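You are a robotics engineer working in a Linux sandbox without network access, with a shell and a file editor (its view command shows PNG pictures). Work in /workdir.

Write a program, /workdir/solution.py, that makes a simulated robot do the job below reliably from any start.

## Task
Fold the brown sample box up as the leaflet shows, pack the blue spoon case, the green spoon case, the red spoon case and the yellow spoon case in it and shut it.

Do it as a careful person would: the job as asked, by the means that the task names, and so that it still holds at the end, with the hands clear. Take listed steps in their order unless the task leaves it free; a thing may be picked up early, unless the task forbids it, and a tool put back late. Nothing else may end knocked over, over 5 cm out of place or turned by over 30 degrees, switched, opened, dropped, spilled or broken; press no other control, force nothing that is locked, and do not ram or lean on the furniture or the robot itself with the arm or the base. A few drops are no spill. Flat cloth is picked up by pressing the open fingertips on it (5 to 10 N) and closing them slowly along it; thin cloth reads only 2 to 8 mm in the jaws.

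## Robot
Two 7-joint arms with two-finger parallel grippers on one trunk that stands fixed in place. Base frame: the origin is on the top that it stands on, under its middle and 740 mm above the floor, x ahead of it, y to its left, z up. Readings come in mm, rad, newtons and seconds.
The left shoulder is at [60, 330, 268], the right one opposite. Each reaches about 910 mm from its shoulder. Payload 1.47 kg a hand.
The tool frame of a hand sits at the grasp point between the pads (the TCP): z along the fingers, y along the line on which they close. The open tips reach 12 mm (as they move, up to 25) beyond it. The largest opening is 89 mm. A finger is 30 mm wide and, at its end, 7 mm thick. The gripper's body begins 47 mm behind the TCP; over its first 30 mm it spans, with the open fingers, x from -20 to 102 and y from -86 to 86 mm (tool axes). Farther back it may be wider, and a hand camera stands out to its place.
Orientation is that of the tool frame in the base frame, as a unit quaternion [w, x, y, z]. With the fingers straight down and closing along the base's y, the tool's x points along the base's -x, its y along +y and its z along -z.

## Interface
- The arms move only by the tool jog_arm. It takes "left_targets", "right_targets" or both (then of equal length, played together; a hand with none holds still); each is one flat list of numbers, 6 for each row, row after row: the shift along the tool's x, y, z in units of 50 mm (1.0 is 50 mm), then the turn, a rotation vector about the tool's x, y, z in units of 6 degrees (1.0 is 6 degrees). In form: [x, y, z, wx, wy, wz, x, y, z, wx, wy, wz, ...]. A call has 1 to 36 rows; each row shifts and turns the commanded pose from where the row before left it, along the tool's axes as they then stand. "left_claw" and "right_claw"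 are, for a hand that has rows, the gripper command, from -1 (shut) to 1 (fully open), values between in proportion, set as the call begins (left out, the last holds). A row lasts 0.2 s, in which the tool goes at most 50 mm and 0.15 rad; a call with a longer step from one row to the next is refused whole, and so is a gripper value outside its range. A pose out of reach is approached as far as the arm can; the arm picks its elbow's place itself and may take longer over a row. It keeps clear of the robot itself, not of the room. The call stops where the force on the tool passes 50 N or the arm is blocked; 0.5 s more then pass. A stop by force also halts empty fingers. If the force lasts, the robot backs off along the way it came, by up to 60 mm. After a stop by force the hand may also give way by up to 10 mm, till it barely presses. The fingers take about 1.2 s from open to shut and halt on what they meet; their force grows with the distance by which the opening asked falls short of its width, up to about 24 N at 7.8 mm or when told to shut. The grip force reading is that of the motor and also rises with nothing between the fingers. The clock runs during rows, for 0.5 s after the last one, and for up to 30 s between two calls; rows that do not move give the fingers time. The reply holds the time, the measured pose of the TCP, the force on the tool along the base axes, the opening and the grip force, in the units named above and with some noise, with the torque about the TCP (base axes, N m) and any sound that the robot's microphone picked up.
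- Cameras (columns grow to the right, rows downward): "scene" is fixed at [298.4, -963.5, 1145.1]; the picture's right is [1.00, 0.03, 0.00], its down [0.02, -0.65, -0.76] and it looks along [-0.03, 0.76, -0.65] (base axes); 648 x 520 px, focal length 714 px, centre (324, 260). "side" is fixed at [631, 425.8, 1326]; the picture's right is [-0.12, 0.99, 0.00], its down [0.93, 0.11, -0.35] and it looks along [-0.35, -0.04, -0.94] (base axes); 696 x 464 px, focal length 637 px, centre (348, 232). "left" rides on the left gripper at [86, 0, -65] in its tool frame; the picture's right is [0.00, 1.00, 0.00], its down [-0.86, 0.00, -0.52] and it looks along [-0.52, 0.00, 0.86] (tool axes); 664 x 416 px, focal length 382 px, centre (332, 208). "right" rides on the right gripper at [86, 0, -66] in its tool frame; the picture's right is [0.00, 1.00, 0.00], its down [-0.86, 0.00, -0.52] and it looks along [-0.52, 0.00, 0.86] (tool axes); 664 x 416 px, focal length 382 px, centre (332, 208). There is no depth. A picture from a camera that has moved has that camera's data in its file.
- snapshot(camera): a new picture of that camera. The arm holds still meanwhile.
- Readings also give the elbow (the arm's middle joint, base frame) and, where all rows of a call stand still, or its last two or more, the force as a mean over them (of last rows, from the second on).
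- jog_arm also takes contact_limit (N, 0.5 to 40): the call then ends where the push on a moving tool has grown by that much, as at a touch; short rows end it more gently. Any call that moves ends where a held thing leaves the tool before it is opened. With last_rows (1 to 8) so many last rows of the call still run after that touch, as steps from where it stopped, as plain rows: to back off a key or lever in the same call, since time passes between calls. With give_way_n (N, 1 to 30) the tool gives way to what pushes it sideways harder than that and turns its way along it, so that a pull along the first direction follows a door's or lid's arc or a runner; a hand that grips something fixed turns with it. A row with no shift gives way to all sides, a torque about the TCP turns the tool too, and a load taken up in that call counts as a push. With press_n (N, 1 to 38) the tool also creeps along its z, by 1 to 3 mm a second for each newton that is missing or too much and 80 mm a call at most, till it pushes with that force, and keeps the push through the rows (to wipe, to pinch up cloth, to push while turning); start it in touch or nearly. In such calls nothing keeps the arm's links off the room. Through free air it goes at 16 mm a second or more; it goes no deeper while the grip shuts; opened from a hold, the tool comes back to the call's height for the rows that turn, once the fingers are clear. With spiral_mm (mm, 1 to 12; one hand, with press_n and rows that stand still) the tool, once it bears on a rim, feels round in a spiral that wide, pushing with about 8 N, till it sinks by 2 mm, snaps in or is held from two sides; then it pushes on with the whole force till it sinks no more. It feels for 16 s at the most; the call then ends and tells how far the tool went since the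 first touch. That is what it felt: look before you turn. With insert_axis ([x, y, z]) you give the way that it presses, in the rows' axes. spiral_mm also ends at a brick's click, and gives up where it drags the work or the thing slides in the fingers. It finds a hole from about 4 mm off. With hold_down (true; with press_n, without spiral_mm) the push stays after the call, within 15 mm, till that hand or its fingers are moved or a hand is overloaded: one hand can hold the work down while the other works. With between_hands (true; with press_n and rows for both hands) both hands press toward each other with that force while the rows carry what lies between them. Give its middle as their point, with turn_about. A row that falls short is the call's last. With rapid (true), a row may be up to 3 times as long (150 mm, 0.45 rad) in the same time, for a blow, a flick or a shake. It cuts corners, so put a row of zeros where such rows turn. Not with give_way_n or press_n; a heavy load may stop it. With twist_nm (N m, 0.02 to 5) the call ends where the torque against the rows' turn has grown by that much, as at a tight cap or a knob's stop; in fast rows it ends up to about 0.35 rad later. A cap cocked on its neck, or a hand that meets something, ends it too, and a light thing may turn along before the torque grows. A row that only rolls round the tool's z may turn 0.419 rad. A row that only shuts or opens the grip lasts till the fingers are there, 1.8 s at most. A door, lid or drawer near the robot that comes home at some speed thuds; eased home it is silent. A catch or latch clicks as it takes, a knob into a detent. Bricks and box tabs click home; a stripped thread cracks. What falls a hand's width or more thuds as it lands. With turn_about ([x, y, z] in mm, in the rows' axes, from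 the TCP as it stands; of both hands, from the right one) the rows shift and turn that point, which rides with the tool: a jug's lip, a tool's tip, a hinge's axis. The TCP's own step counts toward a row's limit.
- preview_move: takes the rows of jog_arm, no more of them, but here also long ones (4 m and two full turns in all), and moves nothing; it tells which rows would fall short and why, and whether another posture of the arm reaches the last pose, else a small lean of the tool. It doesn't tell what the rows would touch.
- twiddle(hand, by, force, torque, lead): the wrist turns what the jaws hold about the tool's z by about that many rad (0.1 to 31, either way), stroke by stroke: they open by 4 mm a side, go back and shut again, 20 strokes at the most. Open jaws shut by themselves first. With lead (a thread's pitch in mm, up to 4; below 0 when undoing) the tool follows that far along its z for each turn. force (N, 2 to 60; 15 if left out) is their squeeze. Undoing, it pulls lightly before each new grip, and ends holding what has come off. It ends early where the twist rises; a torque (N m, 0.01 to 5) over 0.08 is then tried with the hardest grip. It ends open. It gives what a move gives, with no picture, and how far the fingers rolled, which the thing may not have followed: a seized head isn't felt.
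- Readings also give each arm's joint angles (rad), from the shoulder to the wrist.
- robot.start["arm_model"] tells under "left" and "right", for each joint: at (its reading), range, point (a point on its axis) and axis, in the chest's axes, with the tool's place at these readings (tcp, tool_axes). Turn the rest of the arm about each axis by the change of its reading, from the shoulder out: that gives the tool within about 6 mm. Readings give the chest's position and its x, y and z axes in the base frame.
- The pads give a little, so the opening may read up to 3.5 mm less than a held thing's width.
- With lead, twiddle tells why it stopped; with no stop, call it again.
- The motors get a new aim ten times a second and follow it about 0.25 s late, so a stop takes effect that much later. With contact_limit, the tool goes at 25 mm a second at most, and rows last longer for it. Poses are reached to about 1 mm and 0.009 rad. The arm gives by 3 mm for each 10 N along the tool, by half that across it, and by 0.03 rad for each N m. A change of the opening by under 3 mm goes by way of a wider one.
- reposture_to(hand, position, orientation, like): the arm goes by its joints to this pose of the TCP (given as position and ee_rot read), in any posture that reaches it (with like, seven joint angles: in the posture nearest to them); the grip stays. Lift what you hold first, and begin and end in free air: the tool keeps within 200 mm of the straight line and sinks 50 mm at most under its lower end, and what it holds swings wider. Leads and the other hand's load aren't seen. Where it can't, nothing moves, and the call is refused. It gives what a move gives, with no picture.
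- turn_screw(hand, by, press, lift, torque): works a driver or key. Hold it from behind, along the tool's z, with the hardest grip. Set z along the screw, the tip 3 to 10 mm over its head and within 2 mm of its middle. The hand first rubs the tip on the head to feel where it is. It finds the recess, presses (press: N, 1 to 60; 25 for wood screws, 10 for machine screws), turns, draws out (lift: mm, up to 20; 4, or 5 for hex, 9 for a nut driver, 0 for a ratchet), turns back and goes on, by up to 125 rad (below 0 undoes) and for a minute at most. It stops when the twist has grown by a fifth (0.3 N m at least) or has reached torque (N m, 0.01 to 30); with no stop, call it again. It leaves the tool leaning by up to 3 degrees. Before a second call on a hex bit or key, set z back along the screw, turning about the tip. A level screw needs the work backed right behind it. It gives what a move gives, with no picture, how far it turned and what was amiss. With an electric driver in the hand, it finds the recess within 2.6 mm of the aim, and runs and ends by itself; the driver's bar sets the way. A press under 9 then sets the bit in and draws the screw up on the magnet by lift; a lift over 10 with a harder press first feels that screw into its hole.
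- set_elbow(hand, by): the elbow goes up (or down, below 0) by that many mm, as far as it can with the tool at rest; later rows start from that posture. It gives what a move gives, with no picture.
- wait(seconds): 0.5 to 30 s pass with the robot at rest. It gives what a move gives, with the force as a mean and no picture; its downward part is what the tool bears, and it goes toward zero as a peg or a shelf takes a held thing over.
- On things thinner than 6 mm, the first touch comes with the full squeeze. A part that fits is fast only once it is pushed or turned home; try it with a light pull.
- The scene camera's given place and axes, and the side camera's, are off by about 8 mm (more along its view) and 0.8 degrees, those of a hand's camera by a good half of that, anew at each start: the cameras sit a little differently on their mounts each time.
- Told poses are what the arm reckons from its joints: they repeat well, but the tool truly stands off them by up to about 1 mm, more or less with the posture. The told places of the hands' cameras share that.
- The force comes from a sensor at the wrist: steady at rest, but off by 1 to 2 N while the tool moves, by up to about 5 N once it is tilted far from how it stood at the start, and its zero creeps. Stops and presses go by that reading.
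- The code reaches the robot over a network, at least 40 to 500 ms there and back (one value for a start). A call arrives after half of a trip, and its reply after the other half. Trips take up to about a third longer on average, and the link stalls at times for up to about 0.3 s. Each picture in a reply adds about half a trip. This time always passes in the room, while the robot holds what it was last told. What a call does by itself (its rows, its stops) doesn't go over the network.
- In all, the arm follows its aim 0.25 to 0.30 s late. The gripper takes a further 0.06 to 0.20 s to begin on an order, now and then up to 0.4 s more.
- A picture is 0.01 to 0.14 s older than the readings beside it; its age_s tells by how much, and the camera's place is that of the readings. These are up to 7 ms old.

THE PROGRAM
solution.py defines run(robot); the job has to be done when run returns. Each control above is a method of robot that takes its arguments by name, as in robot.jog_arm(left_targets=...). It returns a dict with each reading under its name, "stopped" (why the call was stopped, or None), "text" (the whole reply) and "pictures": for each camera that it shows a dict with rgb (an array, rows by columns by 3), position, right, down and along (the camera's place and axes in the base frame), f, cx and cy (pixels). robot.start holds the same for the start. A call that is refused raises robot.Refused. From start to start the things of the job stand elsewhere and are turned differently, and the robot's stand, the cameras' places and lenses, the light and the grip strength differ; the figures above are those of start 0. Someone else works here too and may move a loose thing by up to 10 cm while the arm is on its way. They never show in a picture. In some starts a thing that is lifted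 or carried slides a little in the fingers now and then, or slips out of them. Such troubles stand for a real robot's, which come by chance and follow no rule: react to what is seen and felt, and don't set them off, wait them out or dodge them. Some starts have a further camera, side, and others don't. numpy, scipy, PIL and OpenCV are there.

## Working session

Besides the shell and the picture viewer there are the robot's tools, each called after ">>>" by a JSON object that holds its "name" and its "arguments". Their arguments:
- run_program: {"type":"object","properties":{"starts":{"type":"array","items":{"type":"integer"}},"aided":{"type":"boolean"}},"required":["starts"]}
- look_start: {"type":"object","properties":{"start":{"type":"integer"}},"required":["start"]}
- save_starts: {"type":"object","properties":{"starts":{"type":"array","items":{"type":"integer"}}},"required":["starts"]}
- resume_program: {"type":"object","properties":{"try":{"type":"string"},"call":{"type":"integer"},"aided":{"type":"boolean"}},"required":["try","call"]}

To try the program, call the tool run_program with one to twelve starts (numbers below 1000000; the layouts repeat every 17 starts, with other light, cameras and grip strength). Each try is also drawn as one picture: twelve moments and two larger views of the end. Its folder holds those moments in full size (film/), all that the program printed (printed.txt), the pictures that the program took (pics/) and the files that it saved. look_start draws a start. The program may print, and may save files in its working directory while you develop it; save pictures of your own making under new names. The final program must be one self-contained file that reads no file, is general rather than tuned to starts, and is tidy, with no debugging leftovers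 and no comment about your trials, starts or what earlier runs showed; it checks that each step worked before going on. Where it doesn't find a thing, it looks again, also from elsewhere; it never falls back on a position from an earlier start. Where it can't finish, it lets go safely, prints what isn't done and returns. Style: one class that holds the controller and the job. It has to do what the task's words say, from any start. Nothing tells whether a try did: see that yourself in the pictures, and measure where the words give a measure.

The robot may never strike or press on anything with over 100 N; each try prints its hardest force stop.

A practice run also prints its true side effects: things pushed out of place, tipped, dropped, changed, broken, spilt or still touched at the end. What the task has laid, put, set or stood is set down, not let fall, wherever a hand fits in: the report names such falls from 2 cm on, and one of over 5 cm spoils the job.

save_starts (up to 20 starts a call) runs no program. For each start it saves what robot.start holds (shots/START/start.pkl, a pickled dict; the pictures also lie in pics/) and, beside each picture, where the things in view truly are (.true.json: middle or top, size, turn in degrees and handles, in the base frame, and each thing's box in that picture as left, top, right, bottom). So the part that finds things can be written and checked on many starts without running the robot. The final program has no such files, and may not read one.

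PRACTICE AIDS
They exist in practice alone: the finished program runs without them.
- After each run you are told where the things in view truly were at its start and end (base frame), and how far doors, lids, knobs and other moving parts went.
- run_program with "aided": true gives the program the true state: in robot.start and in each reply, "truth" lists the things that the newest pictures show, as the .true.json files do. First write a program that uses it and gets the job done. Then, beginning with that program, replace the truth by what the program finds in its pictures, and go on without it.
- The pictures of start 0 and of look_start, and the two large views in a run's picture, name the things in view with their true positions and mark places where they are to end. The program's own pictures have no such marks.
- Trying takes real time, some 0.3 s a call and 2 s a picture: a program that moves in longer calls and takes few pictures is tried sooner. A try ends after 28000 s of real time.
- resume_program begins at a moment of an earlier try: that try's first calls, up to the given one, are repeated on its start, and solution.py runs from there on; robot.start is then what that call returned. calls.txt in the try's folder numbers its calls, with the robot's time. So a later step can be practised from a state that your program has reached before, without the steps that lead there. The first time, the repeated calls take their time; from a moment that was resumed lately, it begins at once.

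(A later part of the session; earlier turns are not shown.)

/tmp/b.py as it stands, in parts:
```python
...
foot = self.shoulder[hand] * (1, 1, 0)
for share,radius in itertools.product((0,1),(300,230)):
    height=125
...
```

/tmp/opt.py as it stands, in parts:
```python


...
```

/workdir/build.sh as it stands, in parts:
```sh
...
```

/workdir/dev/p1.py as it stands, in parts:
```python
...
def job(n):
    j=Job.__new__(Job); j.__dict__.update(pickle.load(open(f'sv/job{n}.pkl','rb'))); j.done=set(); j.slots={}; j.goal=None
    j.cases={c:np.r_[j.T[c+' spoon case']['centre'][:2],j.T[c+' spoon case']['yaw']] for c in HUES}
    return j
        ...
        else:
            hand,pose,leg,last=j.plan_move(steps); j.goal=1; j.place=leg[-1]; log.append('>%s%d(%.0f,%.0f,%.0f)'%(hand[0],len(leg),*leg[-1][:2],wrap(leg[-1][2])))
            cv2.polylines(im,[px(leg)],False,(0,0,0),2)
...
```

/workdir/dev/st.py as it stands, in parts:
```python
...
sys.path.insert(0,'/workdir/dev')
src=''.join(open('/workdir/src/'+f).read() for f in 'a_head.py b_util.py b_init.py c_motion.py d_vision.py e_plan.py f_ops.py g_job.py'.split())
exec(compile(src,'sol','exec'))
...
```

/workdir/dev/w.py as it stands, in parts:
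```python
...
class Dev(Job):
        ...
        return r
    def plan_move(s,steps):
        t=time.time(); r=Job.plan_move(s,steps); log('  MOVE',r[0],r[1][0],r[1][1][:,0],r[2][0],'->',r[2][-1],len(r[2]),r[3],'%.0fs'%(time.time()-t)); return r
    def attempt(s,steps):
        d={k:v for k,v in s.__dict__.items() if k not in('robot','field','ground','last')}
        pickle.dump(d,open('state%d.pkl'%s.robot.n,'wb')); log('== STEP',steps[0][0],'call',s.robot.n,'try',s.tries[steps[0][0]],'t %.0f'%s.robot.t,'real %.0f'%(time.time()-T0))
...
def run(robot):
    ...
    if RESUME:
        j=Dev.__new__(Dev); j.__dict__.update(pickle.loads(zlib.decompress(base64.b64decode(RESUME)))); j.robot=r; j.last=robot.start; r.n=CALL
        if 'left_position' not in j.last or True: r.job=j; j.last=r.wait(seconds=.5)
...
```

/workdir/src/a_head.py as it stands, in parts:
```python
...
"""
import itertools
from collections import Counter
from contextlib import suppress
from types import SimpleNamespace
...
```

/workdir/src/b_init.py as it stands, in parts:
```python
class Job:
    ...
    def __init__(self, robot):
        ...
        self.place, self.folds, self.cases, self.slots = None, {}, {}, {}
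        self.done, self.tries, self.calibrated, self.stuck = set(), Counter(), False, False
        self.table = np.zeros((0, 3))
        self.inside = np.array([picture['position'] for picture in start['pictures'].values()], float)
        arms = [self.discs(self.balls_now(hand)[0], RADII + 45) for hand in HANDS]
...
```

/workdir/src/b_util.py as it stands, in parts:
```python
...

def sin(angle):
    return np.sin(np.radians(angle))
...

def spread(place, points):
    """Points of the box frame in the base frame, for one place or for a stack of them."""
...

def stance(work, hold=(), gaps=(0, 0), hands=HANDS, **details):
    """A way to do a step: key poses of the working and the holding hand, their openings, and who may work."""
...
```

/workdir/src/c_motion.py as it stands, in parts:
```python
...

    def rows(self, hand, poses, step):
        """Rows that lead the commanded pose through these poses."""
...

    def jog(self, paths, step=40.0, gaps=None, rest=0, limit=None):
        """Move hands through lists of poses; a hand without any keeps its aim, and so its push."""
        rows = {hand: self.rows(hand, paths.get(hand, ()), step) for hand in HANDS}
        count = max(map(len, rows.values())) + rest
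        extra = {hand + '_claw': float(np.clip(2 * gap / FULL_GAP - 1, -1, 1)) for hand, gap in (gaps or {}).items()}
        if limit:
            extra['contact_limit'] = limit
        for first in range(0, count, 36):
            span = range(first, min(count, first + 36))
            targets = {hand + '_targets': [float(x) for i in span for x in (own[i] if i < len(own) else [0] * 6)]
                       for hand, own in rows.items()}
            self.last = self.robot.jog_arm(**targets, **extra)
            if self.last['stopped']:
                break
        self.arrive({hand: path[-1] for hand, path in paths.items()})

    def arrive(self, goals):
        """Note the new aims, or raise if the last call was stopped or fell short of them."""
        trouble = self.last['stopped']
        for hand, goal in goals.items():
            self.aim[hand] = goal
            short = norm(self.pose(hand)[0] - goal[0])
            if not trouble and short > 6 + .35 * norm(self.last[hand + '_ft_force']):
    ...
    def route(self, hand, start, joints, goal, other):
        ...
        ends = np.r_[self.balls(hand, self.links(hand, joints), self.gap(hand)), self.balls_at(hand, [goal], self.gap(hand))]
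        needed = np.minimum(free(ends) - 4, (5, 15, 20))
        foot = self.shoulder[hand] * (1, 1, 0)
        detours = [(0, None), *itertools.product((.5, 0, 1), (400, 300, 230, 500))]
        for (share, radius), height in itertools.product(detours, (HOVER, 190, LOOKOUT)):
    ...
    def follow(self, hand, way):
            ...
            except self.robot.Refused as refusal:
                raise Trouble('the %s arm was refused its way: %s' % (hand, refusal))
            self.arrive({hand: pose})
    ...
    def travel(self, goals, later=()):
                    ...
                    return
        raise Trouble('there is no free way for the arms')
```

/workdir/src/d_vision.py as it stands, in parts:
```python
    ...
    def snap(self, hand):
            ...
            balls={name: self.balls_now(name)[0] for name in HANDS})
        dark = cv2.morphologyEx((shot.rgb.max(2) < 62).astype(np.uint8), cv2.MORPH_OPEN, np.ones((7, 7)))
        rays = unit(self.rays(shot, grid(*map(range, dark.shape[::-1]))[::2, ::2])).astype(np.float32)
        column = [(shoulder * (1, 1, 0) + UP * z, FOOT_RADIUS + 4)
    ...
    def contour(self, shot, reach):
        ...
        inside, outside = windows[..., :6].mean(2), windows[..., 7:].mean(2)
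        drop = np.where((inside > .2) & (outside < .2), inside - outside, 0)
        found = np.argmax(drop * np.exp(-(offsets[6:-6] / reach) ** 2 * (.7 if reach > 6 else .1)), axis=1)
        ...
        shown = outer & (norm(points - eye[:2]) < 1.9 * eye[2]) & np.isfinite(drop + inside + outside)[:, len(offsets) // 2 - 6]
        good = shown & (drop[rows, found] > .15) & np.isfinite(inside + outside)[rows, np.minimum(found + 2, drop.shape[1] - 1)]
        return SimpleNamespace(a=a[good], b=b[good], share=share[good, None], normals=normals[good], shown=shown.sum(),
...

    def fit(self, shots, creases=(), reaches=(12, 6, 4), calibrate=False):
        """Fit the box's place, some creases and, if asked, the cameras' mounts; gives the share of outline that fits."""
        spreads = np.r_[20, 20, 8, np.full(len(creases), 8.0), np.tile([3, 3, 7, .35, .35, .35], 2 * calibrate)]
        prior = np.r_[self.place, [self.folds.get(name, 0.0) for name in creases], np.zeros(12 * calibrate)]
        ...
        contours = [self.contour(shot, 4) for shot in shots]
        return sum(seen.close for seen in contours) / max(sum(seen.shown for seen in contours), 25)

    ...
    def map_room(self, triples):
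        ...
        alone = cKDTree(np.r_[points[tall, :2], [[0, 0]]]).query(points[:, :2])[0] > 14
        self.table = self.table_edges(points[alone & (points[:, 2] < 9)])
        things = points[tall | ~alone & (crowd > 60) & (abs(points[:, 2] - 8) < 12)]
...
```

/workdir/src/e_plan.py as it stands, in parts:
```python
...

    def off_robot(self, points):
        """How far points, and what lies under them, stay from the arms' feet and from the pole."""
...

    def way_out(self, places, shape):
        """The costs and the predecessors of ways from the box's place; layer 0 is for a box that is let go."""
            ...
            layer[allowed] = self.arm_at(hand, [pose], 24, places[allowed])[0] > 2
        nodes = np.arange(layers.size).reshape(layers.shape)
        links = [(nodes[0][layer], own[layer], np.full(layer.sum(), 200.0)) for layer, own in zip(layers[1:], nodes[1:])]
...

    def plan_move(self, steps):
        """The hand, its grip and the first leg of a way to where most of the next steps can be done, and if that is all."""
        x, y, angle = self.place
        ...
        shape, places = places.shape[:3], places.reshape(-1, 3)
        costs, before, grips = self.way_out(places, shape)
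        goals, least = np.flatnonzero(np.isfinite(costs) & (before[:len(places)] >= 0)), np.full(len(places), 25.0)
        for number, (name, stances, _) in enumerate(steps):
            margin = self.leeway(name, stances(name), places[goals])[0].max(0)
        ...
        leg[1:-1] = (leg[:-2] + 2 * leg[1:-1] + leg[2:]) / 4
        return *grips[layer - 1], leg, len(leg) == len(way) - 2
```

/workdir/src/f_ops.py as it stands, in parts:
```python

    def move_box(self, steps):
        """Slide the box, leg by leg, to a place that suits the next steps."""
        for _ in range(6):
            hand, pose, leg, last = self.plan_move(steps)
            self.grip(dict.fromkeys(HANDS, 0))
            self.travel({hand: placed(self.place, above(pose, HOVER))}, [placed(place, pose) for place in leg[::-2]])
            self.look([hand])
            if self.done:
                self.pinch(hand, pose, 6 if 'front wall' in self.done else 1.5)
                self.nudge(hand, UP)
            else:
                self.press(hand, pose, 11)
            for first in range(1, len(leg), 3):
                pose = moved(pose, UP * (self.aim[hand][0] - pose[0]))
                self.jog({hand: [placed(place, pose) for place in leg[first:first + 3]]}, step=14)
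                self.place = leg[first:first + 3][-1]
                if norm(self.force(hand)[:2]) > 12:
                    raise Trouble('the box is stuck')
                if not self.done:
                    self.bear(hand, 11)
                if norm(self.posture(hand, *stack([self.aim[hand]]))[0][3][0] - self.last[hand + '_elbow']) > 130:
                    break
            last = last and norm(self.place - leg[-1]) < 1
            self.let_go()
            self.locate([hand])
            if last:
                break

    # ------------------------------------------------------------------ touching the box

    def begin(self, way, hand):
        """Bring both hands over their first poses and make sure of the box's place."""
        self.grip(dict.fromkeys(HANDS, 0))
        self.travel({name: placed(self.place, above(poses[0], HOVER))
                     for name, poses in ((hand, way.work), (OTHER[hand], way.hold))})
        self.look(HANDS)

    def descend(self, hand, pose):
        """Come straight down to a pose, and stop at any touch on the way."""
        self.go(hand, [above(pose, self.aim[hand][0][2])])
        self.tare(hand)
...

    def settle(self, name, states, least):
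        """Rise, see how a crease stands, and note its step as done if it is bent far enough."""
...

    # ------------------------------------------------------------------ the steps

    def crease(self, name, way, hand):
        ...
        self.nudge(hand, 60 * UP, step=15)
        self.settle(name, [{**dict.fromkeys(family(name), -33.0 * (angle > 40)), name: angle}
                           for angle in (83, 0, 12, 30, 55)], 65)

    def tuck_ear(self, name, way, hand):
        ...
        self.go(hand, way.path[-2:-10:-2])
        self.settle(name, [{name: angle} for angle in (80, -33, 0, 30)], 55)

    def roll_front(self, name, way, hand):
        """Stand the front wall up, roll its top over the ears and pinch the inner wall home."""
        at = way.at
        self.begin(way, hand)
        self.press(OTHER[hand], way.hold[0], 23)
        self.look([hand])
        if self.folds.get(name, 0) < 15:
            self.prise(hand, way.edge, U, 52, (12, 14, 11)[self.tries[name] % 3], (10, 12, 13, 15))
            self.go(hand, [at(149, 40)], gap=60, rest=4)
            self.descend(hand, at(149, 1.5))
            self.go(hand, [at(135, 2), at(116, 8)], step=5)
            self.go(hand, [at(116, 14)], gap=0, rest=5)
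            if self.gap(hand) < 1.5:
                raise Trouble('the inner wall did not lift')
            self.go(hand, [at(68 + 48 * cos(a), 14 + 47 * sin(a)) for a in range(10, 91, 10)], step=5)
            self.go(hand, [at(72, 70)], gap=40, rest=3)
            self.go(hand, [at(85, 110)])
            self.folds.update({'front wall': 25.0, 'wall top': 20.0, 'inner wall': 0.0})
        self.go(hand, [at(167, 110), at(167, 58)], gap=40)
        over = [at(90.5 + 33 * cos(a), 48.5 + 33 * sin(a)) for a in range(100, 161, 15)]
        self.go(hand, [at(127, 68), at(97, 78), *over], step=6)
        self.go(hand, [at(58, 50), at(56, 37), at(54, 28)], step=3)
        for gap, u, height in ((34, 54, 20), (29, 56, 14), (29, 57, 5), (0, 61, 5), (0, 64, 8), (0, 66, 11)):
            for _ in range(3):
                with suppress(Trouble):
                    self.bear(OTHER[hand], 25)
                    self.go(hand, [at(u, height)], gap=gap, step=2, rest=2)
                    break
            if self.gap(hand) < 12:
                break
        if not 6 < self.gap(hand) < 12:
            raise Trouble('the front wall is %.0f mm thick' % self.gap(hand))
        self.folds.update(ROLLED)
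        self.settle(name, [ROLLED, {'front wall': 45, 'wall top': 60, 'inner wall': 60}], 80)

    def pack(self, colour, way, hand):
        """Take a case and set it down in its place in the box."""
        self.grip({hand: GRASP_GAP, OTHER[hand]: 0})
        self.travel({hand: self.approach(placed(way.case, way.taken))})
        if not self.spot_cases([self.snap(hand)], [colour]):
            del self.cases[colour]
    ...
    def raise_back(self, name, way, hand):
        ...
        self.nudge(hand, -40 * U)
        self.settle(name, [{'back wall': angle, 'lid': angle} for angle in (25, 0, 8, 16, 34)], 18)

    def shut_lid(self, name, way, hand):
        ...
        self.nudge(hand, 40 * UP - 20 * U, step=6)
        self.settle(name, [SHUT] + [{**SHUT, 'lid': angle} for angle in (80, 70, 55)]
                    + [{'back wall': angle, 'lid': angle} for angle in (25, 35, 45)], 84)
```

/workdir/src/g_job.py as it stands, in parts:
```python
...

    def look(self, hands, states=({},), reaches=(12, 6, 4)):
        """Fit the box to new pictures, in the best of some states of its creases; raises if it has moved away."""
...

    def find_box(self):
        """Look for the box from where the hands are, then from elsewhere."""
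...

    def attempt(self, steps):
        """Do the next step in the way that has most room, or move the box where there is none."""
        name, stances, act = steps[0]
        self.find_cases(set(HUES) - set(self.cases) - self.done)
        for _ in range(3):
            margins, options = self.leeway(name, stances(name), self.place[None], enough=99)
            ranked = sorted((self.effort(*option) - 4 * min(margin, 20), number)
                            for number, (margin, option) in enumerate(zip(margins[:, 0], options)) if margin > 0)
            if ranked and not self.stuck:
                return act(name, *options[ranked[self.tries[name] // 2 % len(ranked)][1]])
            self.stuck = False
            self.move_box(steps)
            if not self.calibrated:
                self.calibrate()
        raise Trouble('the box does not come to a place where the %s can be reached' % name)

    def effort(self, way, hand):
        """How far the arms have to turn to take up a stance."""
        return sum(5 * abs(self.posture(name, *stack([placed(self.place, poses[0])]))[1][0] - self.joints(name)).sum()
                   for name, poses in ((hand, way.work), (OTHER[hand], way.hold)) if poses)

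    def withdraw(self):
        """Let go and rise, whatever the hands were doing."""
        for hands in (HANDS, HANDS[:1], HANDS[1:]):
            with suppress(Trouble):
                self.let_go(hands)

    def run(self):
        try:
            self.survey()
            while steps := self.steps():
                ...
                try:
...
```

```bash
cd /workdir && ./lg.sh 047_start0 225 300 | head -40; python pic.py 047_start0 2 243 261 ; grep -E '^(22[0-9]|23[0-9]|24[0-9]) snap' runs/047_start0/log.txt
```

```text
228: FIT 0.69 [269.8 -18.7 79.3] LS=77 LFE=80 LBE=82 RS=86 RFE=79 RBE=-32
228: TRU ERR [1.2 0.4 -0.7] tilt 0 LS=75 LBE=80 LFE=81 RS=83 RBE=-35 RFE=83
233: FIT 0.80 [270.8 -19.7 79.8] LS=78 LFE=80 LBE=82 RS=85 RFE=79 RBE=-37
233: TRU ERR [0.5 -0.7 -0.2] tilt 0 LS=75 LBE=80 LFE=81 RS=83 RBE=-35 RFE=83
243: FIT 0.13 [272.1 -23.3 78.9] LS=78 LFE=80 LBE=82 RS=85 RFE=79 RBE=-37
243: TRU ERR [-2.9 -2.7 -1.1] tilt 0 LS=75 LBE=80 LFE=81 RS=83 RBE=-35 RFE=82
243: !! TROUBLE right back ear the box is not where it was
247: FIT 0.80 [271.5 -19.7 79.8] LS=78 LFE=80 LBE=83 RS=85 RFE=79 RBE=-37
247: TRU ERR [0.6 -1.4 -0.2] tilt 0 LS=75 LBE=80 LFE=81 RS=83 RBE=-35 RFE=82
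247: == STEP right back ear call 247 try 1 t 350 real 506
251: FIT 0.77 [271.4 -19.8 79.8] LS=78 LFE=80 LBE=84 RS=85 RFE=81 RBE=-37
251: TRU ERR [0.4 -1.3 -0.2] tilt 0 LS=75 LBE=80 LFE=81 RS=83 RBE=-35 RFE=82
261: FIT 0.21 [273.5 -24.4 78.3] LS=78 LFE=80 LBE=84 RS=83 RFE=81 RBE=-38
261: TRU ERR [-2.8 -3.1 -1.7] tilt 0 LS=75 LBE=80 LFE=81 RS=83 RBE=-35 RFE=82
261: !! TROUBLE right back ear the box is not where it was
265: FIT 0.79 [272.5 -20.6 79.7] LS=79 LFE=80 LBE=85 RS=84 RFE=81 RBE=-37
265: TRU ERR [0.6 -1.4 -0.3] tilt 0 LS=75 LBE=80 LFE=81 RS=83 RBE=-35 RFE=82
265: == STEP right back ear call 265 try 2 t 370 real 532
269: FIT 0.68 [272.7 -21.2 79.5] LS=78 LFE=80 LBE=87 RS=84 RFE=81 RBE=-37
269: TRU ERR [0.1 -1.7 -0.5] tilt 0 LS=75 LBE=80 LFE=81 RS=83 RBE=-35 RFE=82
279: FIT 0.19 [271.8 -20.9 80.2] LS=78 LFE=80 LBE=87 RS=83 RFE=81 RBE=-38
279: TRU ERR [1.2 -0.6 0.2] tilt 0 LS=75 LBE=80 LFE=81 RS=83 RBE=-35 RFE=82
279: !! TROUBLE right back ear the box is not where it was
283: FIT 0.71 [273.4 -21.4 79.7] LS=78 LFE=80 LBE=90 RS=84 RFE=81 RBE=-37
283: TRU ERR [0.9 -1.2 -0.3] tilt 0 LS=75 LBE=80 LFE=81 RS=83 RBE=-35 RFE=82
283: == STEP right back ear call 283 try 3 t 389 real 557
287: FIT 0.78 [273.1 -21. 79.7] LS=78 LFE=80 LBE=92 RS=84 RFE=81 RBE=-37
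287: TRU ERR [1.2 -0.9 -0.3] tilt 0 LS=75 LBE=80 LFE=81 RS=83 RBE=-35 RFE=82
297: FIT 0.13 [276. -26.9 77.8] LS=78 LFE=80 LBE=92 RS=84 RFE=81 RBE=-37
297: TRU ERR [-3.9 -4.9 -2.2] tilt 0 LS=75 LBE=80 LFE=81 RS=83 RBE=-35 RFE=82
297: !! TROUBLE right back ear the box is not where it was
228 snap right locate/look/snap
232 snap left begin/look/snap
233 snap right begin/look/snap
243 snap right tuck_ear/look/snap
246 snap left locate/look/snap
247 snap right locate/look/snap
```

View /workdir/v/m.png

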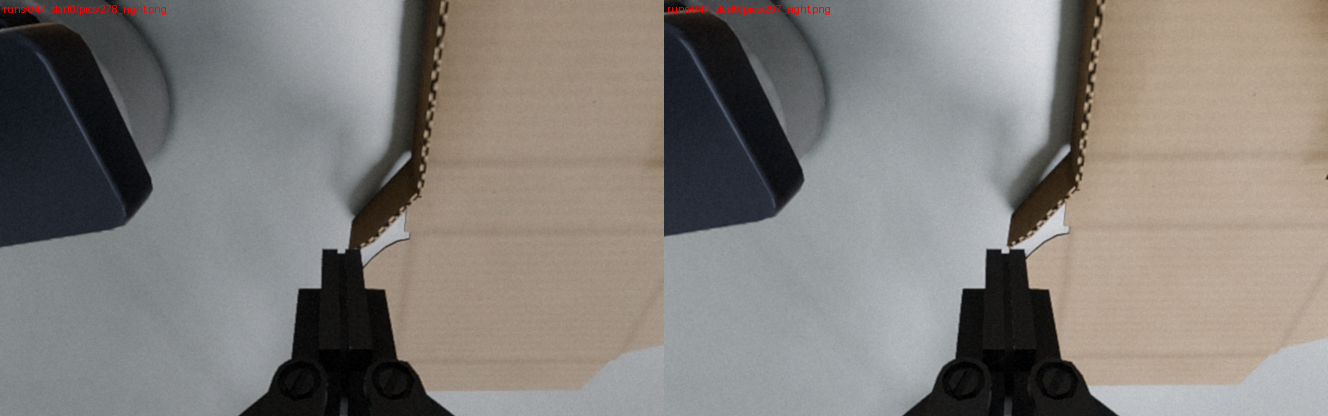

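```bash
cd /workdir && python - <<'E'
import cv2,numpy as np
im=cv2.imread('runs/047_start0/pics/278_right.png')[...,::-1].astype(float)
b=cv2.blur(im,(5,5))
for n,(x,y) in dict(side=(426,60),side2=(420,130),ear=(385,198),ear2=(365,222),fing=(330,290),fing2=(355,270),fing3=(375,330),fing4=(420,400),fing5=(310,330),pole=(60,130),card=(550,200),shadow=(400,140),shadow2=(345,205),table=(250,250)).items(): print(n,b[y,x].round(),np.log((b[y,x,0]+4)/(b[y,x,2]+4)).round(2))
import glob
# finger warmth over many starts
for f in sorted(glob.glob('shots/*/pics/000_left.png'))[:17]:
    im=cv2.blur(cv2.imread(f)[...,::-1].astype(float),(5,5)); print(im[370,140].round(),end=' ')
E
```

```text
side [51. 39. 25.] 0.65
side2 [46. 34. 21.] 0.69
ear [42. 30. 18.] 0.74
ear2 [43. 31. 18.] 0.74
fing [19. 17. 16.] 0.14
fing2 [17. 17. 17.] 0.02
fing3 [12. 11.  9.] 0.17
fing4 [21. 20. 19.] 0.08
fing5 [12. 11. 11.] 0.06
pole [25. 29. 37.] -0.34
card [160. 145. 128.] 0.22
shadow [58. 55. 50.] 0.14
shadow2 [122. 125. 127.] -0.04
table [138. 142. 145.] -0.05
[37. 41. 43.] [33. 33. 32.] [43. 41. 36.] [18. 19. 18.] [35. 32. 26.] [38. 39. 36.] [40. 40. 38.] [55. 53. 51.] [40. 39. 34.] [41. 37. 33.] [14. 13. 12.] [33. 32. 29.] [34. 35. 34.] [40. 46. 48.] [36. 37. 37.] [31. 28. 24.] [39. 38. 34.] 
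```

```bash
cd /workdir && cat > /tmp/e.py <<'E'
exec(open('/workdir/dev/ed.py').read())
s=open(p+'c_motion.py').read()
a=s.index('    def rows(self'); b=s.index('    def arrive(')
s=s[:a]+'''    def jog(self, paths, step=40.0, gaps=None, rest=0, limit=None):
        """Move hands through lists of poses; a hand without any keeps its aim, and so its push."""
        ways = {hand: subdivided([self.aim[hand], *paths.get(hand, ())], step) for hand in HANDS}
        count = max(map(len, ways.values())) + rest
        ways = {hand: way + way[-1:] * (count - len(way)) for hand, way in ways.items()}
        extra = {hand + '_claw': float(np.clip(2 * gap / FULL_GAP - 1, -1, 1)) for hand, gap in (gaps or {}).items()}
        if limit:
            extra['contact_limit'] = limit
        for first in range(0, count - 1, 36):
            targets = {hand + '_targets': rows(way[first:first + 37]) for hand, way in ways.items()}
            self.last = self.robot.jog_arm(**targets, **extra)
            self.clicks += self.last['text'].count('click')
            eased = re.search(r'row (\\d+).*left the tool', self.last['stopped'] or '')
            if eased and not any(self.load.values()):  # card that gives way between the fingers ends a call too
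                self.aim = {hand: self.pose(hand) for hand in HANDS}
                left = min(first + int(eased[1]) + 1, count - 1)
                return self.jog({hand: way[left:] for hand, way in ways.items()}, step, None, 0, limit)
            if self.last['stopped']:
                break
        self.arrive({hand: path[-1] for hand, path in paths.items()})

'''+s[b:]
open(p+'c_motion.py','w').write(s)
sub('c_motion.py',('(400, 300, 230, 500)','(400, 300, 210, 500)'))
sub('a_head.py',('import itertools\n','import itertools\nimport re\n'))
sub('b_init.py',("        self.table =","        self.clicks = 0\n        self.table ="))
sub('b_util.py',('''def spread(place''','''def subdivided(poses, step):
    """A way through poses in steps that a row can take."""
    way = poses[:1]
    for (point, turn), (goal, goal_turn) in zip(poses, poses[1:]):
        twist = Rotation.from_matrix(turn.T @ goal_turn).as_rotvec()
        count = max(1, int(np.ceil(max(norm(goal - point) / step, norm(twist) / .12) - 1e-6)))
        way += [(point + (goal - point) * share, turn @ Rotation.from_rotvec(twist * share).as_matrix())
                for share in np.arange(1, count + 1) / count]
    return way


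def rows(way):
    """The flat list of rows that leads from each of these poses to the next."""
    points, turns = stack(way)
    back = turns[:-1].transpose(0, 2, 1)
    shifts = (back @ np.diff(points, axis=0)[..., None])[..., 0]
    twists = Rotation.from_matrix(back @ turns[1:]).as_rotvec(degrees=True)
    return np.c_[shifts / 50, twists / 6].round(7).ravel().tolist()


def spread(place'''),
('''def stance(work''','''def outcomes(name):
    """The angles at which the creases may stand after a try at a step, the intended ones first."""
    if name in CREASED:
        return [{**dict.fromkeys(family(name), -33.0 * (angle > 40)), name: angle} for angle in (83, 0, 12, 30, 55)]
    if 'ear' in name:
        return [{name: angle} for angle in (80, -33, 0, 30)]
    if name == 'front wall':
        return [ROLLED] + [dict(zip(ROLLED, (*angles, 77, 77, 80, 80)))
                           for angles in ((0, 0, 0), (3, 3, 8), (25, 20, 0), (25, 40, 20), (45, 60, 40))]
    raised = [{**SHUT, 'back wall': angle, 'lid': angle} for angle in (25, 0, 8, 16, 34, 45)]
    shut = [{**SHUT, 'lid': angle} for angle in (90, 80, 70, 55)]
    return {'back wall': raised, 'lid': shut + raised}.get(name, [{}])


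def stance(work'''))
sub('d_vision.py',("""        dark = cv2.morphologyEx((shot.rgb.max(2) < 62).astype(np.uint8), cv2.MORPH_OPEN, np.ones((7, 7)))
""","""        red, green, blue = cv2.split(cv2.blur(np.float32(shot.rgb), (3, 3)))
        dark = (np.maximum(red, blue) < 62) & (red - blue < .3 * (red + 10))
        dark = cv2.morphologyEx(np.uint8(dark), cv2.MORPH_OPEN, np.ones((7, 7)))
"""),
("np.where((inside > .2) & (outside < .2), inside - outside, 0)","np.where((inside > .16) & (outside < np.clip(inside / 2, .1, .3)), inside - outside, 0)"),
("(drop[rows, found] > .15)","(drop[rows, found] > .12)"),
('''creases=(), reaches=(12, 6, 4), calibrate=False):''','''creases=(), reaches=(12, 6, 4), calibrate=False, slack=20.0):'''),
("np.r_[20, 20, 8, np.full","np.r_[slack, slack, .4 * slack, np.full"),
("        return sum(seen.close for seen in contours) / max(sum(seen.shown for seen in contours), 25)",
 "        return (sum(seen.close for seen in contours) + doubt * 15) / (sum(seen.shown for seen in contours) + 15)"),
("calibrate=False, slack=20.0):","calibrate=False, slack=20.0, doubt=0.0):"))
E
python /tmp/e.py; python /tmp/a.py | head -5
```

```text
[ 191.9 -112.7  125. ] [ 378.6 -416.2  170.3] [ 1.3  0.2 -0.   2.1  0.   1.  -1.4] [-0.3 -0.4 -0.   2.6  0.   0.9 -0.9]
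right 11 [('right', array([205.8, 201.6, 125. ]), np.float64(116.23179261290808), array([ 1.3,  0.4,  0. ,  1.9,  0. ,  0.9, -0.7])), ('left', array([ 19.9, 110. , 125. ]), np.float64(116.23179261290808), array([ 1.9, -0.6,  0. ,  2.9, -0.2,  1.1, -2.2]))]
  apart [[76.3]] [[76.3]]
   right vs now [[-74.9]] route now True route after True free True
   left vs now [[301.1]] route now False route after False free False
```

```bash
cd /workdir && sed -i 's/(0,1),(300,230)/(0,.5),(230,210,190,170)/' /tmp/b.py && python /tmp/b.py | tail -8
```

```text
0 230 [146.8 146.8  69.2  67.9  67.9] [  0.7 141.5  62. ] 32 15 [ 10.2  68.7 365.4] [ 47.8 106.4 124.2]
0 210 [146.8 146.8  52.2  67.9  67.9] [-10.6 141.5  62. ] 23 20 [ 13.6 474.6 524.2] [119.8 128.8 125. ]
0 190 [146.8 146.8  35.9  67.9  67.9] [-36.9 141.5  62. ] 23 20 [  4.8 500.9 505.5] [114.1 147.9 125. ]
0 170 [146.8 146.8  20.4  67.9  67.9] [-63.7 141.5  62. ] 23 20 [ -4.4 527.6 481.2] [108.4 167.1 125. ]
0.5 230 [146.8 146.8  76.   67.9  67.9] [-27.  141.5  62. ] 19 12 [ -0.9  10.2 224.6] [ 93.1  18.8 145.4]
0.5 210 [146.8 146.8  58.9  67.9  67.9] [-27.  141.5  62. ] 18 12 [  7.8  -4.4 232.1] [100.8  10.4 152.6]
0.5 190 [146.8 146.8  42.5  67.9  67.9] [-36.6 141.5  62. ] 23 20 [ 69.5 499.1 512.9] [ 64.1 140.  125. ]
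0.5 170 [146.8 146.8  26.7  67.9  67.9] [-64.7 141.5  62. ] 23 20 [ 73.1 526.9 490.9] [ 63.7 160.  125. ]
```

```bash
cd /workdir && cat > /tmp/e.py <<'E'
exec(open('/workdir/dev/ed.py').read())
sub('c_motion.py',('(400, 300, 210, 500)','(400, 300, 235, 500)'),('(5, 15, 20))','(0, 15, 20))'),
("raise Trouble('there is no free way for the arms')","raise NoWay('there is no free way for the arms')"),
("raise Trouble('the %s arm was refused","raise NoWay('the %s arm was refused"))
sub('b_util.py',('''def sin(angle)''','''class NoWay(Trouble):
    """An arm cannot get to where it is wanted."""


def sin(angle)'''))
sub('b_init.py',("self.done, self.tries, self.calibrated, self.stuck = set(), Counter(), False, False\n        self.clicks = 0\n",
 "self.done, self.tries, self.barred, self.calibrated, self.clicks = set(), Counter(), [], False, 0\n"))
sub('e_plan.py',("def way_out(self, places, shape):","def way_out(self, places, shape, failed):"),
("        nodes = np.arange(layers.size)","        layers[failed, here] = False\n        nodes = np.arange(layers.size)"),
("def plan_move(self, steps):","def plan_move(self, steps, failed=()):"),
('''"""The hand, its grip and the first leg of a way to where most of the next steps can be done, and if that is all."""''',
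 '''"""A way to where most of the next steps can be done: its first grip and leg, and whether that leg is all."""'''),
("self.way_out(places, shape)","self.way_out(places, shape, list(failed))"),
("""        goals, least = np.flatnonzero(np.isfinite(costs) & (before[:len(places)] >= 0)), np.full(len(places), 25.0)
""","""        goals = np.flatnonzero(np.isfinite(costs) & (before[:len(places)] >= 0) & ~self.is_barred(places))
        least = np.full(len(places), 25.0)
"""),
("return *grips[layer - 1], leg, len(leg) == len(way) - 2","return layer, *grips[layer - 1], leg, len(leg) == len(way) - 2"),
('''    def off_robot(self''','''    def is_barred(self, places):
        """Which places are near one where the step in hand has failed."""
        offs = places[:, None] - np.reshape(self.barred, (-1, 3))
        return np.any(np.hypot(norm(offs[..., :2]), 2 * wrap(offs[..., 2])) < 55, axis=1)

    def off_robot(self'''))
s=open(p+'f_ops.py').read()
a=s.index('    def move_box('); b=s.index('    def descend(')
s=s[:a]+'''    def move_box(self, steps):
        """Slide the box, leg by leg, to a place that suits the next steps."""
        failed = []
        for _ in range(10):
            layer, hand, pose, leg, last = self.plan_move(steps, failed)
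            self.grip(dict.fromkeys(HANDS, 0))
            try:
                self.travel({hand: placed(self.place, above(pose, HOVER))}, [placed(place, pose) for place in leg[::-2]])
            except NoWay:
                failed.append(layer)
                continue
            self.confirm([hand])
            self.slide(hand, pose, leg)
            last, failed = last and norm(self.place - leg[-1]) < 1, []
            self.let_go()
            self.locate([hand])
            if last:
                break

    def slide(self, hand, pose, leg):
        """Take hold of the box and lead it through these places, as far as the elbow keeps its posture."""
        if self.done:
            self.pinch(hand, pose, 6 if 'front wall' in self.done else 1.5)
            self.nudge(hand, UP)
        else:
            self.press(hand, pose, 11)
        for first in range(1, len(leg), 3):
            pose = moved(pose, UP * (self.aim[hand][0] - pose[0]))
            self.jog({hand: [placed(place, pose) for place in leg[first:first + 3]]}, step=14)
            self.place = leg[first:first + 3][-1]
            if norm(self.force(hand)[:2]) > 12:
                raise Trouble('the box is stuck')
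            if not self.done:
                self.bear(hand, 11)
            elif self.gap(hand) < 1:
                raise Trouble('the box has slipped out of the fingers')
            if norm(self.posture(hand, *stack([self.aim[hand]]))[0][3][0] - self.last[hand + '_elbow']) > 130:
                break

    # ------------------------------------------------------------------ touching the box

    def begin(self, way, hand):
        """Bring both hands over their first poses and make sure of the box's place."""
        self.grip(dict.fromkeys(HANDS, 0))
        self.travel({name: placed(self.place, above(poses[0], HOVER))
                     for name, poses in ((hand, way.work), (OTHER[hand], way.hold))})
        self.confirm(HANDS)

'''+s[b:]
a=s.index('    def settle('); b=s.index('    # ------------------------------------------------------------------ the steps')
s=s[:a]+'''    def settle(self, name, least):
        """Rise, see how a crease stands, and note its step as done if it is bent far enough."""
        self.let_go()
        self.look(HANDS, outcomes(name))
        if self.folds[name] < least:
            raise Trouble('the %s stands at only %.0f degrees' % (name, self.folds[name]))
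        self.done.add(name)

'''+s[b:]
a=s.index('    def roll_front('); b=s.index('    def pack(')
s=s[:a]+'''    def roll_front(self, name, way, hand):
        """Stand the front wall up, roll its top over the ears, pinch the inner wall home and press its tabs in."""
        at, clicks = way.at, self.clicks
        self.begin(way, hand)
        self.press(OTHER[hand], way.hold[0], 25)
        self.confirm([hand], slack=3)
        if self.folds.get(name, 0) < 15:
            self.lift_front(hand, way, (12, 14, 11)[self.tries[name] % 3])
        over = [at(90.5 + 33 * cos(a), 48.5 + 33 * sin(a)) for a in range(100, 161, 15)]
        if self.folds[name] < 70:
            self.go(hand, [at(167, 110), at(167, 58)], gap=40)
            self.go(hand, [at(127, 68), at(97, 78), *over], step=6)
        else:
            self.go(hand, [above(over[-1], HOVER), over[-1]], gap=40, step=20)
        for _ in range(3):
            self.go(hand, [at(58, 50), at(56, 37), at(54, 28)], step=3)
            # The inner wall's edge has to ride over the floor, so the last steps draw it up a little.
            for gap, u, height in ((34, 54, 20), (29, 56, 14), (29, 57, 5), (0, 61, 5), (0, 64, 8), (0, 66, 11), (0, 67, 14)):
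                if self.gap(hand) > 12:
                    self.bear(OTHER[hand], 25)
                    self.go(hand, [at(u, height)], gap=gap, step=2, rest=2)
            thickness = self.gap(hand)
            self.grip({hand: 24 if thickness < 12 else 40})
            if thickness < 12:
                break
        if not 6 < thickness < 12:
            raise Trouble('the front wall is %.0f mm thick' % thickness)
        self.folds.update(ROLLED)
        self.let_go([hand])
        self.grip({hand: 0})
        self.confirm([hand], slack=6)
        self.press(hand, at(63.5, 52), 30)
        self.settle(name, 80)
        if self.clicks == clicks and self.tries[name] < 2:
            self.done.remove(name)
            raise Trouble('the tabs did not click home')

    def lift_front(self, hand, way, newtons):
        """Prise the inner wall's edge up, take it and bend the front wall once, so that it stays off the table."""
        at = way.at
        self.prise(hand, way.edge, U, 52, newtons, (10, 12, 13, 15))
        self.go(hand, [at(149, 40)], gap=60, rest=4)
        self.descend(hand, at(149, 1.5))
        self.go(hand, [at(135, 2), at(116, 8)], step=5)
        self.go(hand, [at(116, 14)], gap=0, rest=5)
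        if self.gap(hand) < 1.5:
            raise Trouble('the inner wall did not lift')
        self.go(hand, [at(68 + 48 * cos(a), 14 + 47 * sin(a)) for a in range(10, 91, 10)], step=5)
        self.go(hand, [at(72, 70)], gap=40, rest=3)
        self.go(hand, [at(85, 110)])
        self.folds.update({'front wall': 25.0, 'wall top': 20.0, 'inner wall': 0.0})

'''+s[b:]
open(p+'f_ops.py','w').write(s)
sub('f_ops.py',("""27)
        self.look([hand])""","""27)
        self.confirm([hand], slack=3)"""),
("""20)
        self.look([hand])""","""20)
        self.confirm([hand], slack=3)"""),
("""6)
        self.look([hand])""","""6)
        self.confirm([hand], slack=3)"""),
("""            self.look([hand])
            self.set_down""","""            self.confirm([hand])
            self.set_down"""),
("""        self.settle(name, [{**dict.fromkeys(family(name), -33.0 * (angle > 40)), name: angle}
                           for angle in (83, 0, 12, 30, 55)], 65)""","        self.settle(name, 65)"),
("self.settle(name, [{name: angle} for angle in (80, -33, 0, 30)], 55)","self.settle(name, 55)"),
("self.settle(name, [{'back wall': angle, 'lid': angle} for angle in (25, 0, 8, 16, 34)], 18)","self.settle(name, 18)"),
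("""self.settle(name, [SHUT] + [{**SHUT, 'lid': angle} for angle in (80, 70, 55)]
                    + [{'back wall': angle, 'lid': angle} for angle in (25, 35, 45)], 84)""","self.settle(name, 84)"))
s=open(p+'g_job.py').read()
a=s.index('    def look('); b=s.index('    def find_box(')
s=s[:a]+'''    def look(self, hands, states=({},), doubt=0.0, **options):
        """Fit the box to new pictures, in the best of some states of its creases; raises if it is not seen there."""
        shots, place = [self.snap(hand) for hand in hands], self.place
        self.scan(shots, states)
        folds, held = dict(self.folds), ROLLED if self.folds.get('inner wall', 0) > 80 else ()
        loose = [name for name in folds if name not in held and not ('ear' in name and folds[name] > 70)]
        if self.fit(shots, loose, doubt=doubt, **options) < .45:
            self.place, self.folds = place, folds
            raise Trouble('the box is not where it was')

    def confirm(self, hands, slack=10.0):
        """Make sure that the box has stayed in its place, as far as these hands' cameras show it."""
        place = self.place
        self.look(hands, doubt=1.0, slack=slack, reaches=(12, 6, 4) if slack > 5 else (6, 4))
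        if norm((self.place - place) * (1, 1, 2)) > 15:
            raise Trouble('the box has moved')

    def locate(self, hands=HANDS, states=({},)):
        """Find the box again after it may have moved."""
        try:
            self.look(hands, states, reaches=(24, 12, 6, 4))
        except Trouble:
            self.find_box()
            self.look(HANDS, states, doubt=1.0)

'''+s[b:]
a=s.index('    def attempt('); b=s.index('    def effort(')
s=s[:a]+'''    def attempt(self, steps):
        """Do the next step in the way that has most room, or move the box where there is none."""
        name, stances, act = steps[0]
        self.find_cases(set(HUES) - set(self.cases) - self.done)
        for _ in range(4):
            margins, options = self.leeway(name, stances(name), self.place[None], enough=99)
            ranked = sorted((self.effort(*option) - 4 * min(margin, 20), number)
                            for number, (margin, option) in enumerate(zip(margins[:, 0], options)) if margin > 0)
            if ranked and not self.is_barred(self.place[None])[0]:
                for _, number in np.roll(ranked[:4], -(self.tries[name] // 2), axis=0):
                    with suppress(NoWay):
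                        return act(name, *options[int(number)])
                self.barred.append(self.place)
            self.move_box(steps)
            if not self.calibrated:
                self.calibrate()
        raise Trouble('the box does not come to a place where the %s can be reached' % name)

'''+s[b:]
a=s.index('    def withdraw(')
s=s[:a]+'''    def withdraw(self):
        """Let go and rise, whatever the hands were doing; a hand that holds the box down goes last."""
        for hand in sorted(HANDS, key=lambda hand: -self.gap(hand)):
            with suppress(Trouble):
                if 1 < self.gap(hand) < 45 and self.aim[hand][0][2] < HOVER - 1:
                    self.grip({hand: self.gap(hand) + 16})
                self.let_go([hand])

    def run(self):
        try:
            self.survey()
            while steps := self.steps():
                steps = steps if self.done else self.opening(steps)
                name = steps[0][0]
                try:
                    self.attempt(steps)
                    self.barred = []
                except Trouble as trouble:
                    self.tries[name] += 1
                    if self.tries[name] > 7:
                        raise
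                    print('Trying the %s again: %s.' % (name, trouble))
                    self.withdraw()
                    self.locate(HANDS, [{}, *outcomes(name)])
                    self.barred = [self.place] if self.tries[name] == 4 else []
            print('The box is folded, packed and shut.')
        except Trouble as trouble:
            print('Not done: %s (%s).' % (', '.join(step[0] for step in self.steps()), trouble))
        self.withdraw()
'''
open(p+'g_job.py','w').write(s)
s=open('/workdir/dev/w.py').read()
s=s.replace("def plan_move(s,steps):","def plan_move(s,steps,*a):").replace("r=Job.plan_move(s,steps); log('  MOVE',r[0],r[1][0],r[1][1][:,0],r[2][0],'->',r[2][-1],len(r[2]),r[3],'%.0fs'%(time.time()-t)); return r","o=Job.plan_move(s,steps,*a); r=o[1:]; log('  MOVE',r[0],r[1][0],r[1][1][:,0],r[2][0],'->',r[2][-1],len(r[2]),r[3],'%.0fs'%(time.time()-t)); return o")
s=s.replace("    def attempt(s,steps):","""    def travel(s,*a,**k):
        try: return Job.travel(s,*a,**k)
        except NoWay as e: log('  NOWAY',e); raise
    def attempt(s,steps):""")
s=s.replace("j.robot=r;","j.robot=r; j.__dict__.setdefault('barred',[]); j.__dict__.setdefault('clicks',0);")
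open('/workdir/dev/w.py','w').write(s)
s=open('/workdir/dev/p1.py').read()
s=s.replace("hand,pose,leg,last=j.plan_move","_,hand,pose,leg,last=j.plan_move").replace("j.goal=None\n    j.cases","j.goal=None; j.barred=[]\n    j.cases")
open('/workdir/dev/p1.py','w').write(s)
E
python /tmp/e.py; python /tmp/a.py | head -5; python mk.py; python -m pyflakes solution.py 2>&1 | head; nproc; free -g | head -2
```

```text
[ 191.9 -112.7  125. ] [ 378.6 -416.2  170.3] [ 1.3  0.2 -0.   2.1  0.   1.  -1.4] [-0.3 -0.4 -0.   2.6  0.   0.9 -0.9]
right 11 [('right', array([205.8, 201.6, 125. ]), np.float64(116.23179261290808), array([ 1.3,  0.4,  0. ,  1.9,  0. ,  0.9, -0.7])), ('left', array([ 19.9, 110. , 125. ]), np.float64(116.23179261290808), array([ 1.9, -0.6,  0. ,  2.9, -0.2,  1.1, -2.2]))]
  apart [[76.3]] [[76.3]]
   right vs now [[-74.9]] route now True route after True free True
   left vs now [[301.1]] route now False route after False free False
python3.13: No module named pyflakes
2
               total        used        free      shared  buff/cache   available
Mem:               3           0           3           0           0           3
```

```bash
cd /workdir && python mk.py from=047_start0:345
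```

```text
(no output)
```

>>> {"name": "resume_program", "arguments": {"try": "047_start0", "call": 345, "aided": true}}

```text
start 0: the program ran to its end; ended at 485 s after 1 calls; force stops 0; side effects: none; picture: runs/054_start0/film.png
truly, at the start (base frame, mm): brown sample box middle [269.0, 130.0, 2.0], turned 102.0 degrees; blue spoon case middle [264.0, 371.0, 14.0], turned 82.0 degrees; brown sample box inside top [267.0, 130.0, 3.0], turned 102.0 degrees; green spoon case middle [282.0, 467.0, 14.0], turned 77.0 degrees; red spoon case middle [191.0, 384.0, 14.0], turned 75.0 degrees; yellow spoon case middle [209.0, 481.0, 14.0], turned 81.0 degrees; brown sample box left front ear middle [384.0, 38.0, 2.0], turned to -0.0 degrees (shut 90.0, open 0.0); brown sample box front wall middle [357.0, 150.0, 2.0], turned to -0.0 degrees (shut 90.0, open 0.0); brown sample box wall top middle [383.0, 156.0, 2.0], turned to -0.0 degrees (shut 90.0, open 0.0); brown sample box inner wall middle [409.0, 161.0, 2.0], turned to -0.0 degrees (shut 90.0, open 0.0); brown sample box left side middle [293.0, 18.0, 2.0], turned to 0.0 degrees (shut 90.0, open 0.0); blue t-shirt middle [19.0, 701.0, 22.0], its own corners (two of the hem, then the upper outer ends) [[-140.0, 810.0, 40.0], [129.0, 801.0, 34.0], [176.0, 678.0, 20.0], [-119.0, 655.0, 36.0]], the middle of its top edge [54.0, 576.0, 44.0], 23% lying open; laundry basket middle [15.0, 700.0, 25.0], turned 90.0 degrees; brown sample box left back ear middle [206.0, -1.0, 2.0], turned to 0.0 degrees (shut 90.0, open 0.0); brown sample box right front ear middle [334.0, 263.0, 2.0], turned to -0.0 degrees (shut 90.0, open 0.0); brown sample box back wall middle [180.0, 111.0, 2.0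], turned to -0.0 degrees (shut 90.0, open 0.0)
truly, at the end (base frame, mm): brown sample box middle [296.0, -73.0, 2.0], turned -1.0 degrees; blue spoon case middle [264.0, 371.0, 14.0], turned 82.0 degrees; brown sample box inside top [296.0, -72.0, 3.0], turned -1.0 degrees; green spoon case middle [282.0, 467.0, 14.0], turned 77.0 degrees; red spoon case middle [191.0, 384.0, 14.0], turned 75.0 degrees; yellow spoon case middle [209.0, 481.0, 14.0], turned 81.0 degrees; brown sample box left back ear middle [225.0, -4.0, 31.0], turned to 79.0 degrees (shut 90.0, open 0.0); brown sample box left side middle [199.0, -72.0, 24.0], turned to 75.6 degrees (shut 90.0, open 0.0); brown sample box inner wall middle [294.0, -217.0, 2.0], turned to -0.0 degrees (shut 90.0, open 0.0); brown sample box left front ear middle [226.0, -141.0, 31.0], turned to 79.1 degrees (shut 90.0, open 0.0); brown sample box wall top middle [295.0, -190.0, 2.0], turned to -0.0 degrees (shut 90.0, open 0.0); brown sample box back wall middle [297.0, 17.0, 2.0], turned to -0.0 degrees (shut 90.0, open 0.0); brown sample box front wall middle [295.0, -164.0, 2.0], turned to 0.1 degrees (shut 90.0, open 0.0); brown sample box right front ear middle [365.0, -140.0, 32.0], turned to 84.4 degrees (shut 90.0, open 0.0); brown sample box right back ear middle [369.0, -6.0, 31.0], turned to 78.3 degrees (shut 90.0, open 0.0); brown sample box right side middle [394.0, -74.0, 24.0], turned to 75.5 degrees (shut 90.0, open 0.0)
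truly, parts that move: brown sample box left front ear turns from 90 (shut) to 0 (open) degrees: -0 at the start, -0 to 79.1 on the way, 79.1 at the end; brown sample box front wall turns from 90 (shut) to 0 (open) degrees: -0 at the start, -0 to 0.1 on the way, 0.1 at the end; brown sample box wall top turns from 90 (shut) to 0 (open) degrees: -0 at the start, -0 to -0 on the way, -0 at the end; brown sample box inner wall turns from 90 (shut) to 0 (open) degrees: -0 at the start, -0 to -0 on the way, -0 at the end; brown sample box left side turns from 90 (shut) to 0 (open) degrees: 0 at the start, 0 to 75.6 on the way, 75.6 at the end; brown sample box left back ear turns from 90 (shut) to 0 (open) degrees: 0 at the start, 0 to 79 on the way, 79 at the end; brown sample box right front ear turns from 90 (shut) to 0 (open) degrees: -0 at the start, -0 to 84.4 on the way, 84.4 at the end; brown sample box back wall turns from 90 (shut) to 0 (open) degrees: -0 at the start, -0 to -0 on the way, -0 at the end
Traceback (most recent call last):
  File "solution.py", line 1653, in run
    try: exec(PATCH,{**globals(),'j':j,'r':r}); j.run()
                                                ~~~~~^^
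  File "solution.py", line 1558, in run
    self.attempt(steps)
    ~~~~~~~~~~~~^^^^^^^
  File "solution.py", line 1638, in attempt
    pickle.dump(d,open('state%d.pkl'%s.robot.n,'wb')); log('== STEP',steps[0][0],'call',s.robot.n,'try',s.tries[steps[0][0]],'t %.0f'%s.robot.t,'real %.0f'%(time.time()-T0))
    ~~~~~~~~~~~^^^^^^^^^^^^^^^^^^^^^^^^^^^^^^^^^^^^^^
AttributeError: Can't get local object 'run.<locals>.<lambda>'
```

```bash
cd /workdir && ./lg.sh 054_start0 | grep -v FIT | cut -c1-150 | tail -70
```

```text
346: AIM RESET right
346: Traceback (most recent call last):
346: File "solution.py", line 1653, in run
346: try: exec(PATCH,{**globals(),'j':j,'r':r}); j.run()
346: ~~~~~^^
346: File "solution.py", line 1558, in run
346: self.attempt(steps)
346: ~~~~~~~~~~~~^^^^^^^
346: File "solution.py", line 1638, in attempt
346: pickle.dump(d,open('state%d.pkl'%s.robot.n,'wb')); log('== STEP',steps[0][0],'call',s.robot.n,'try',s.tries[steps[0][0]],'t %.0f'%s.robot.t,'real
346: ~~~~~~~~~~~^^^^^^^^^^^^^^^^^^^^^^^^^^^^^^^^^^^^^^
346: AttributeError: Can't get local object 'run.<locals>.<lambda>'
346: 
346: END t 485 real 5
```

```bash
cd /workdir && sed -i "s/if k not in('robot','field','ground','last')}/if k not in('robot','field','ground','last','survey','go')}/" dev/w.py && python mk.py from=047_start0:345
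```

```text
(no output)
```

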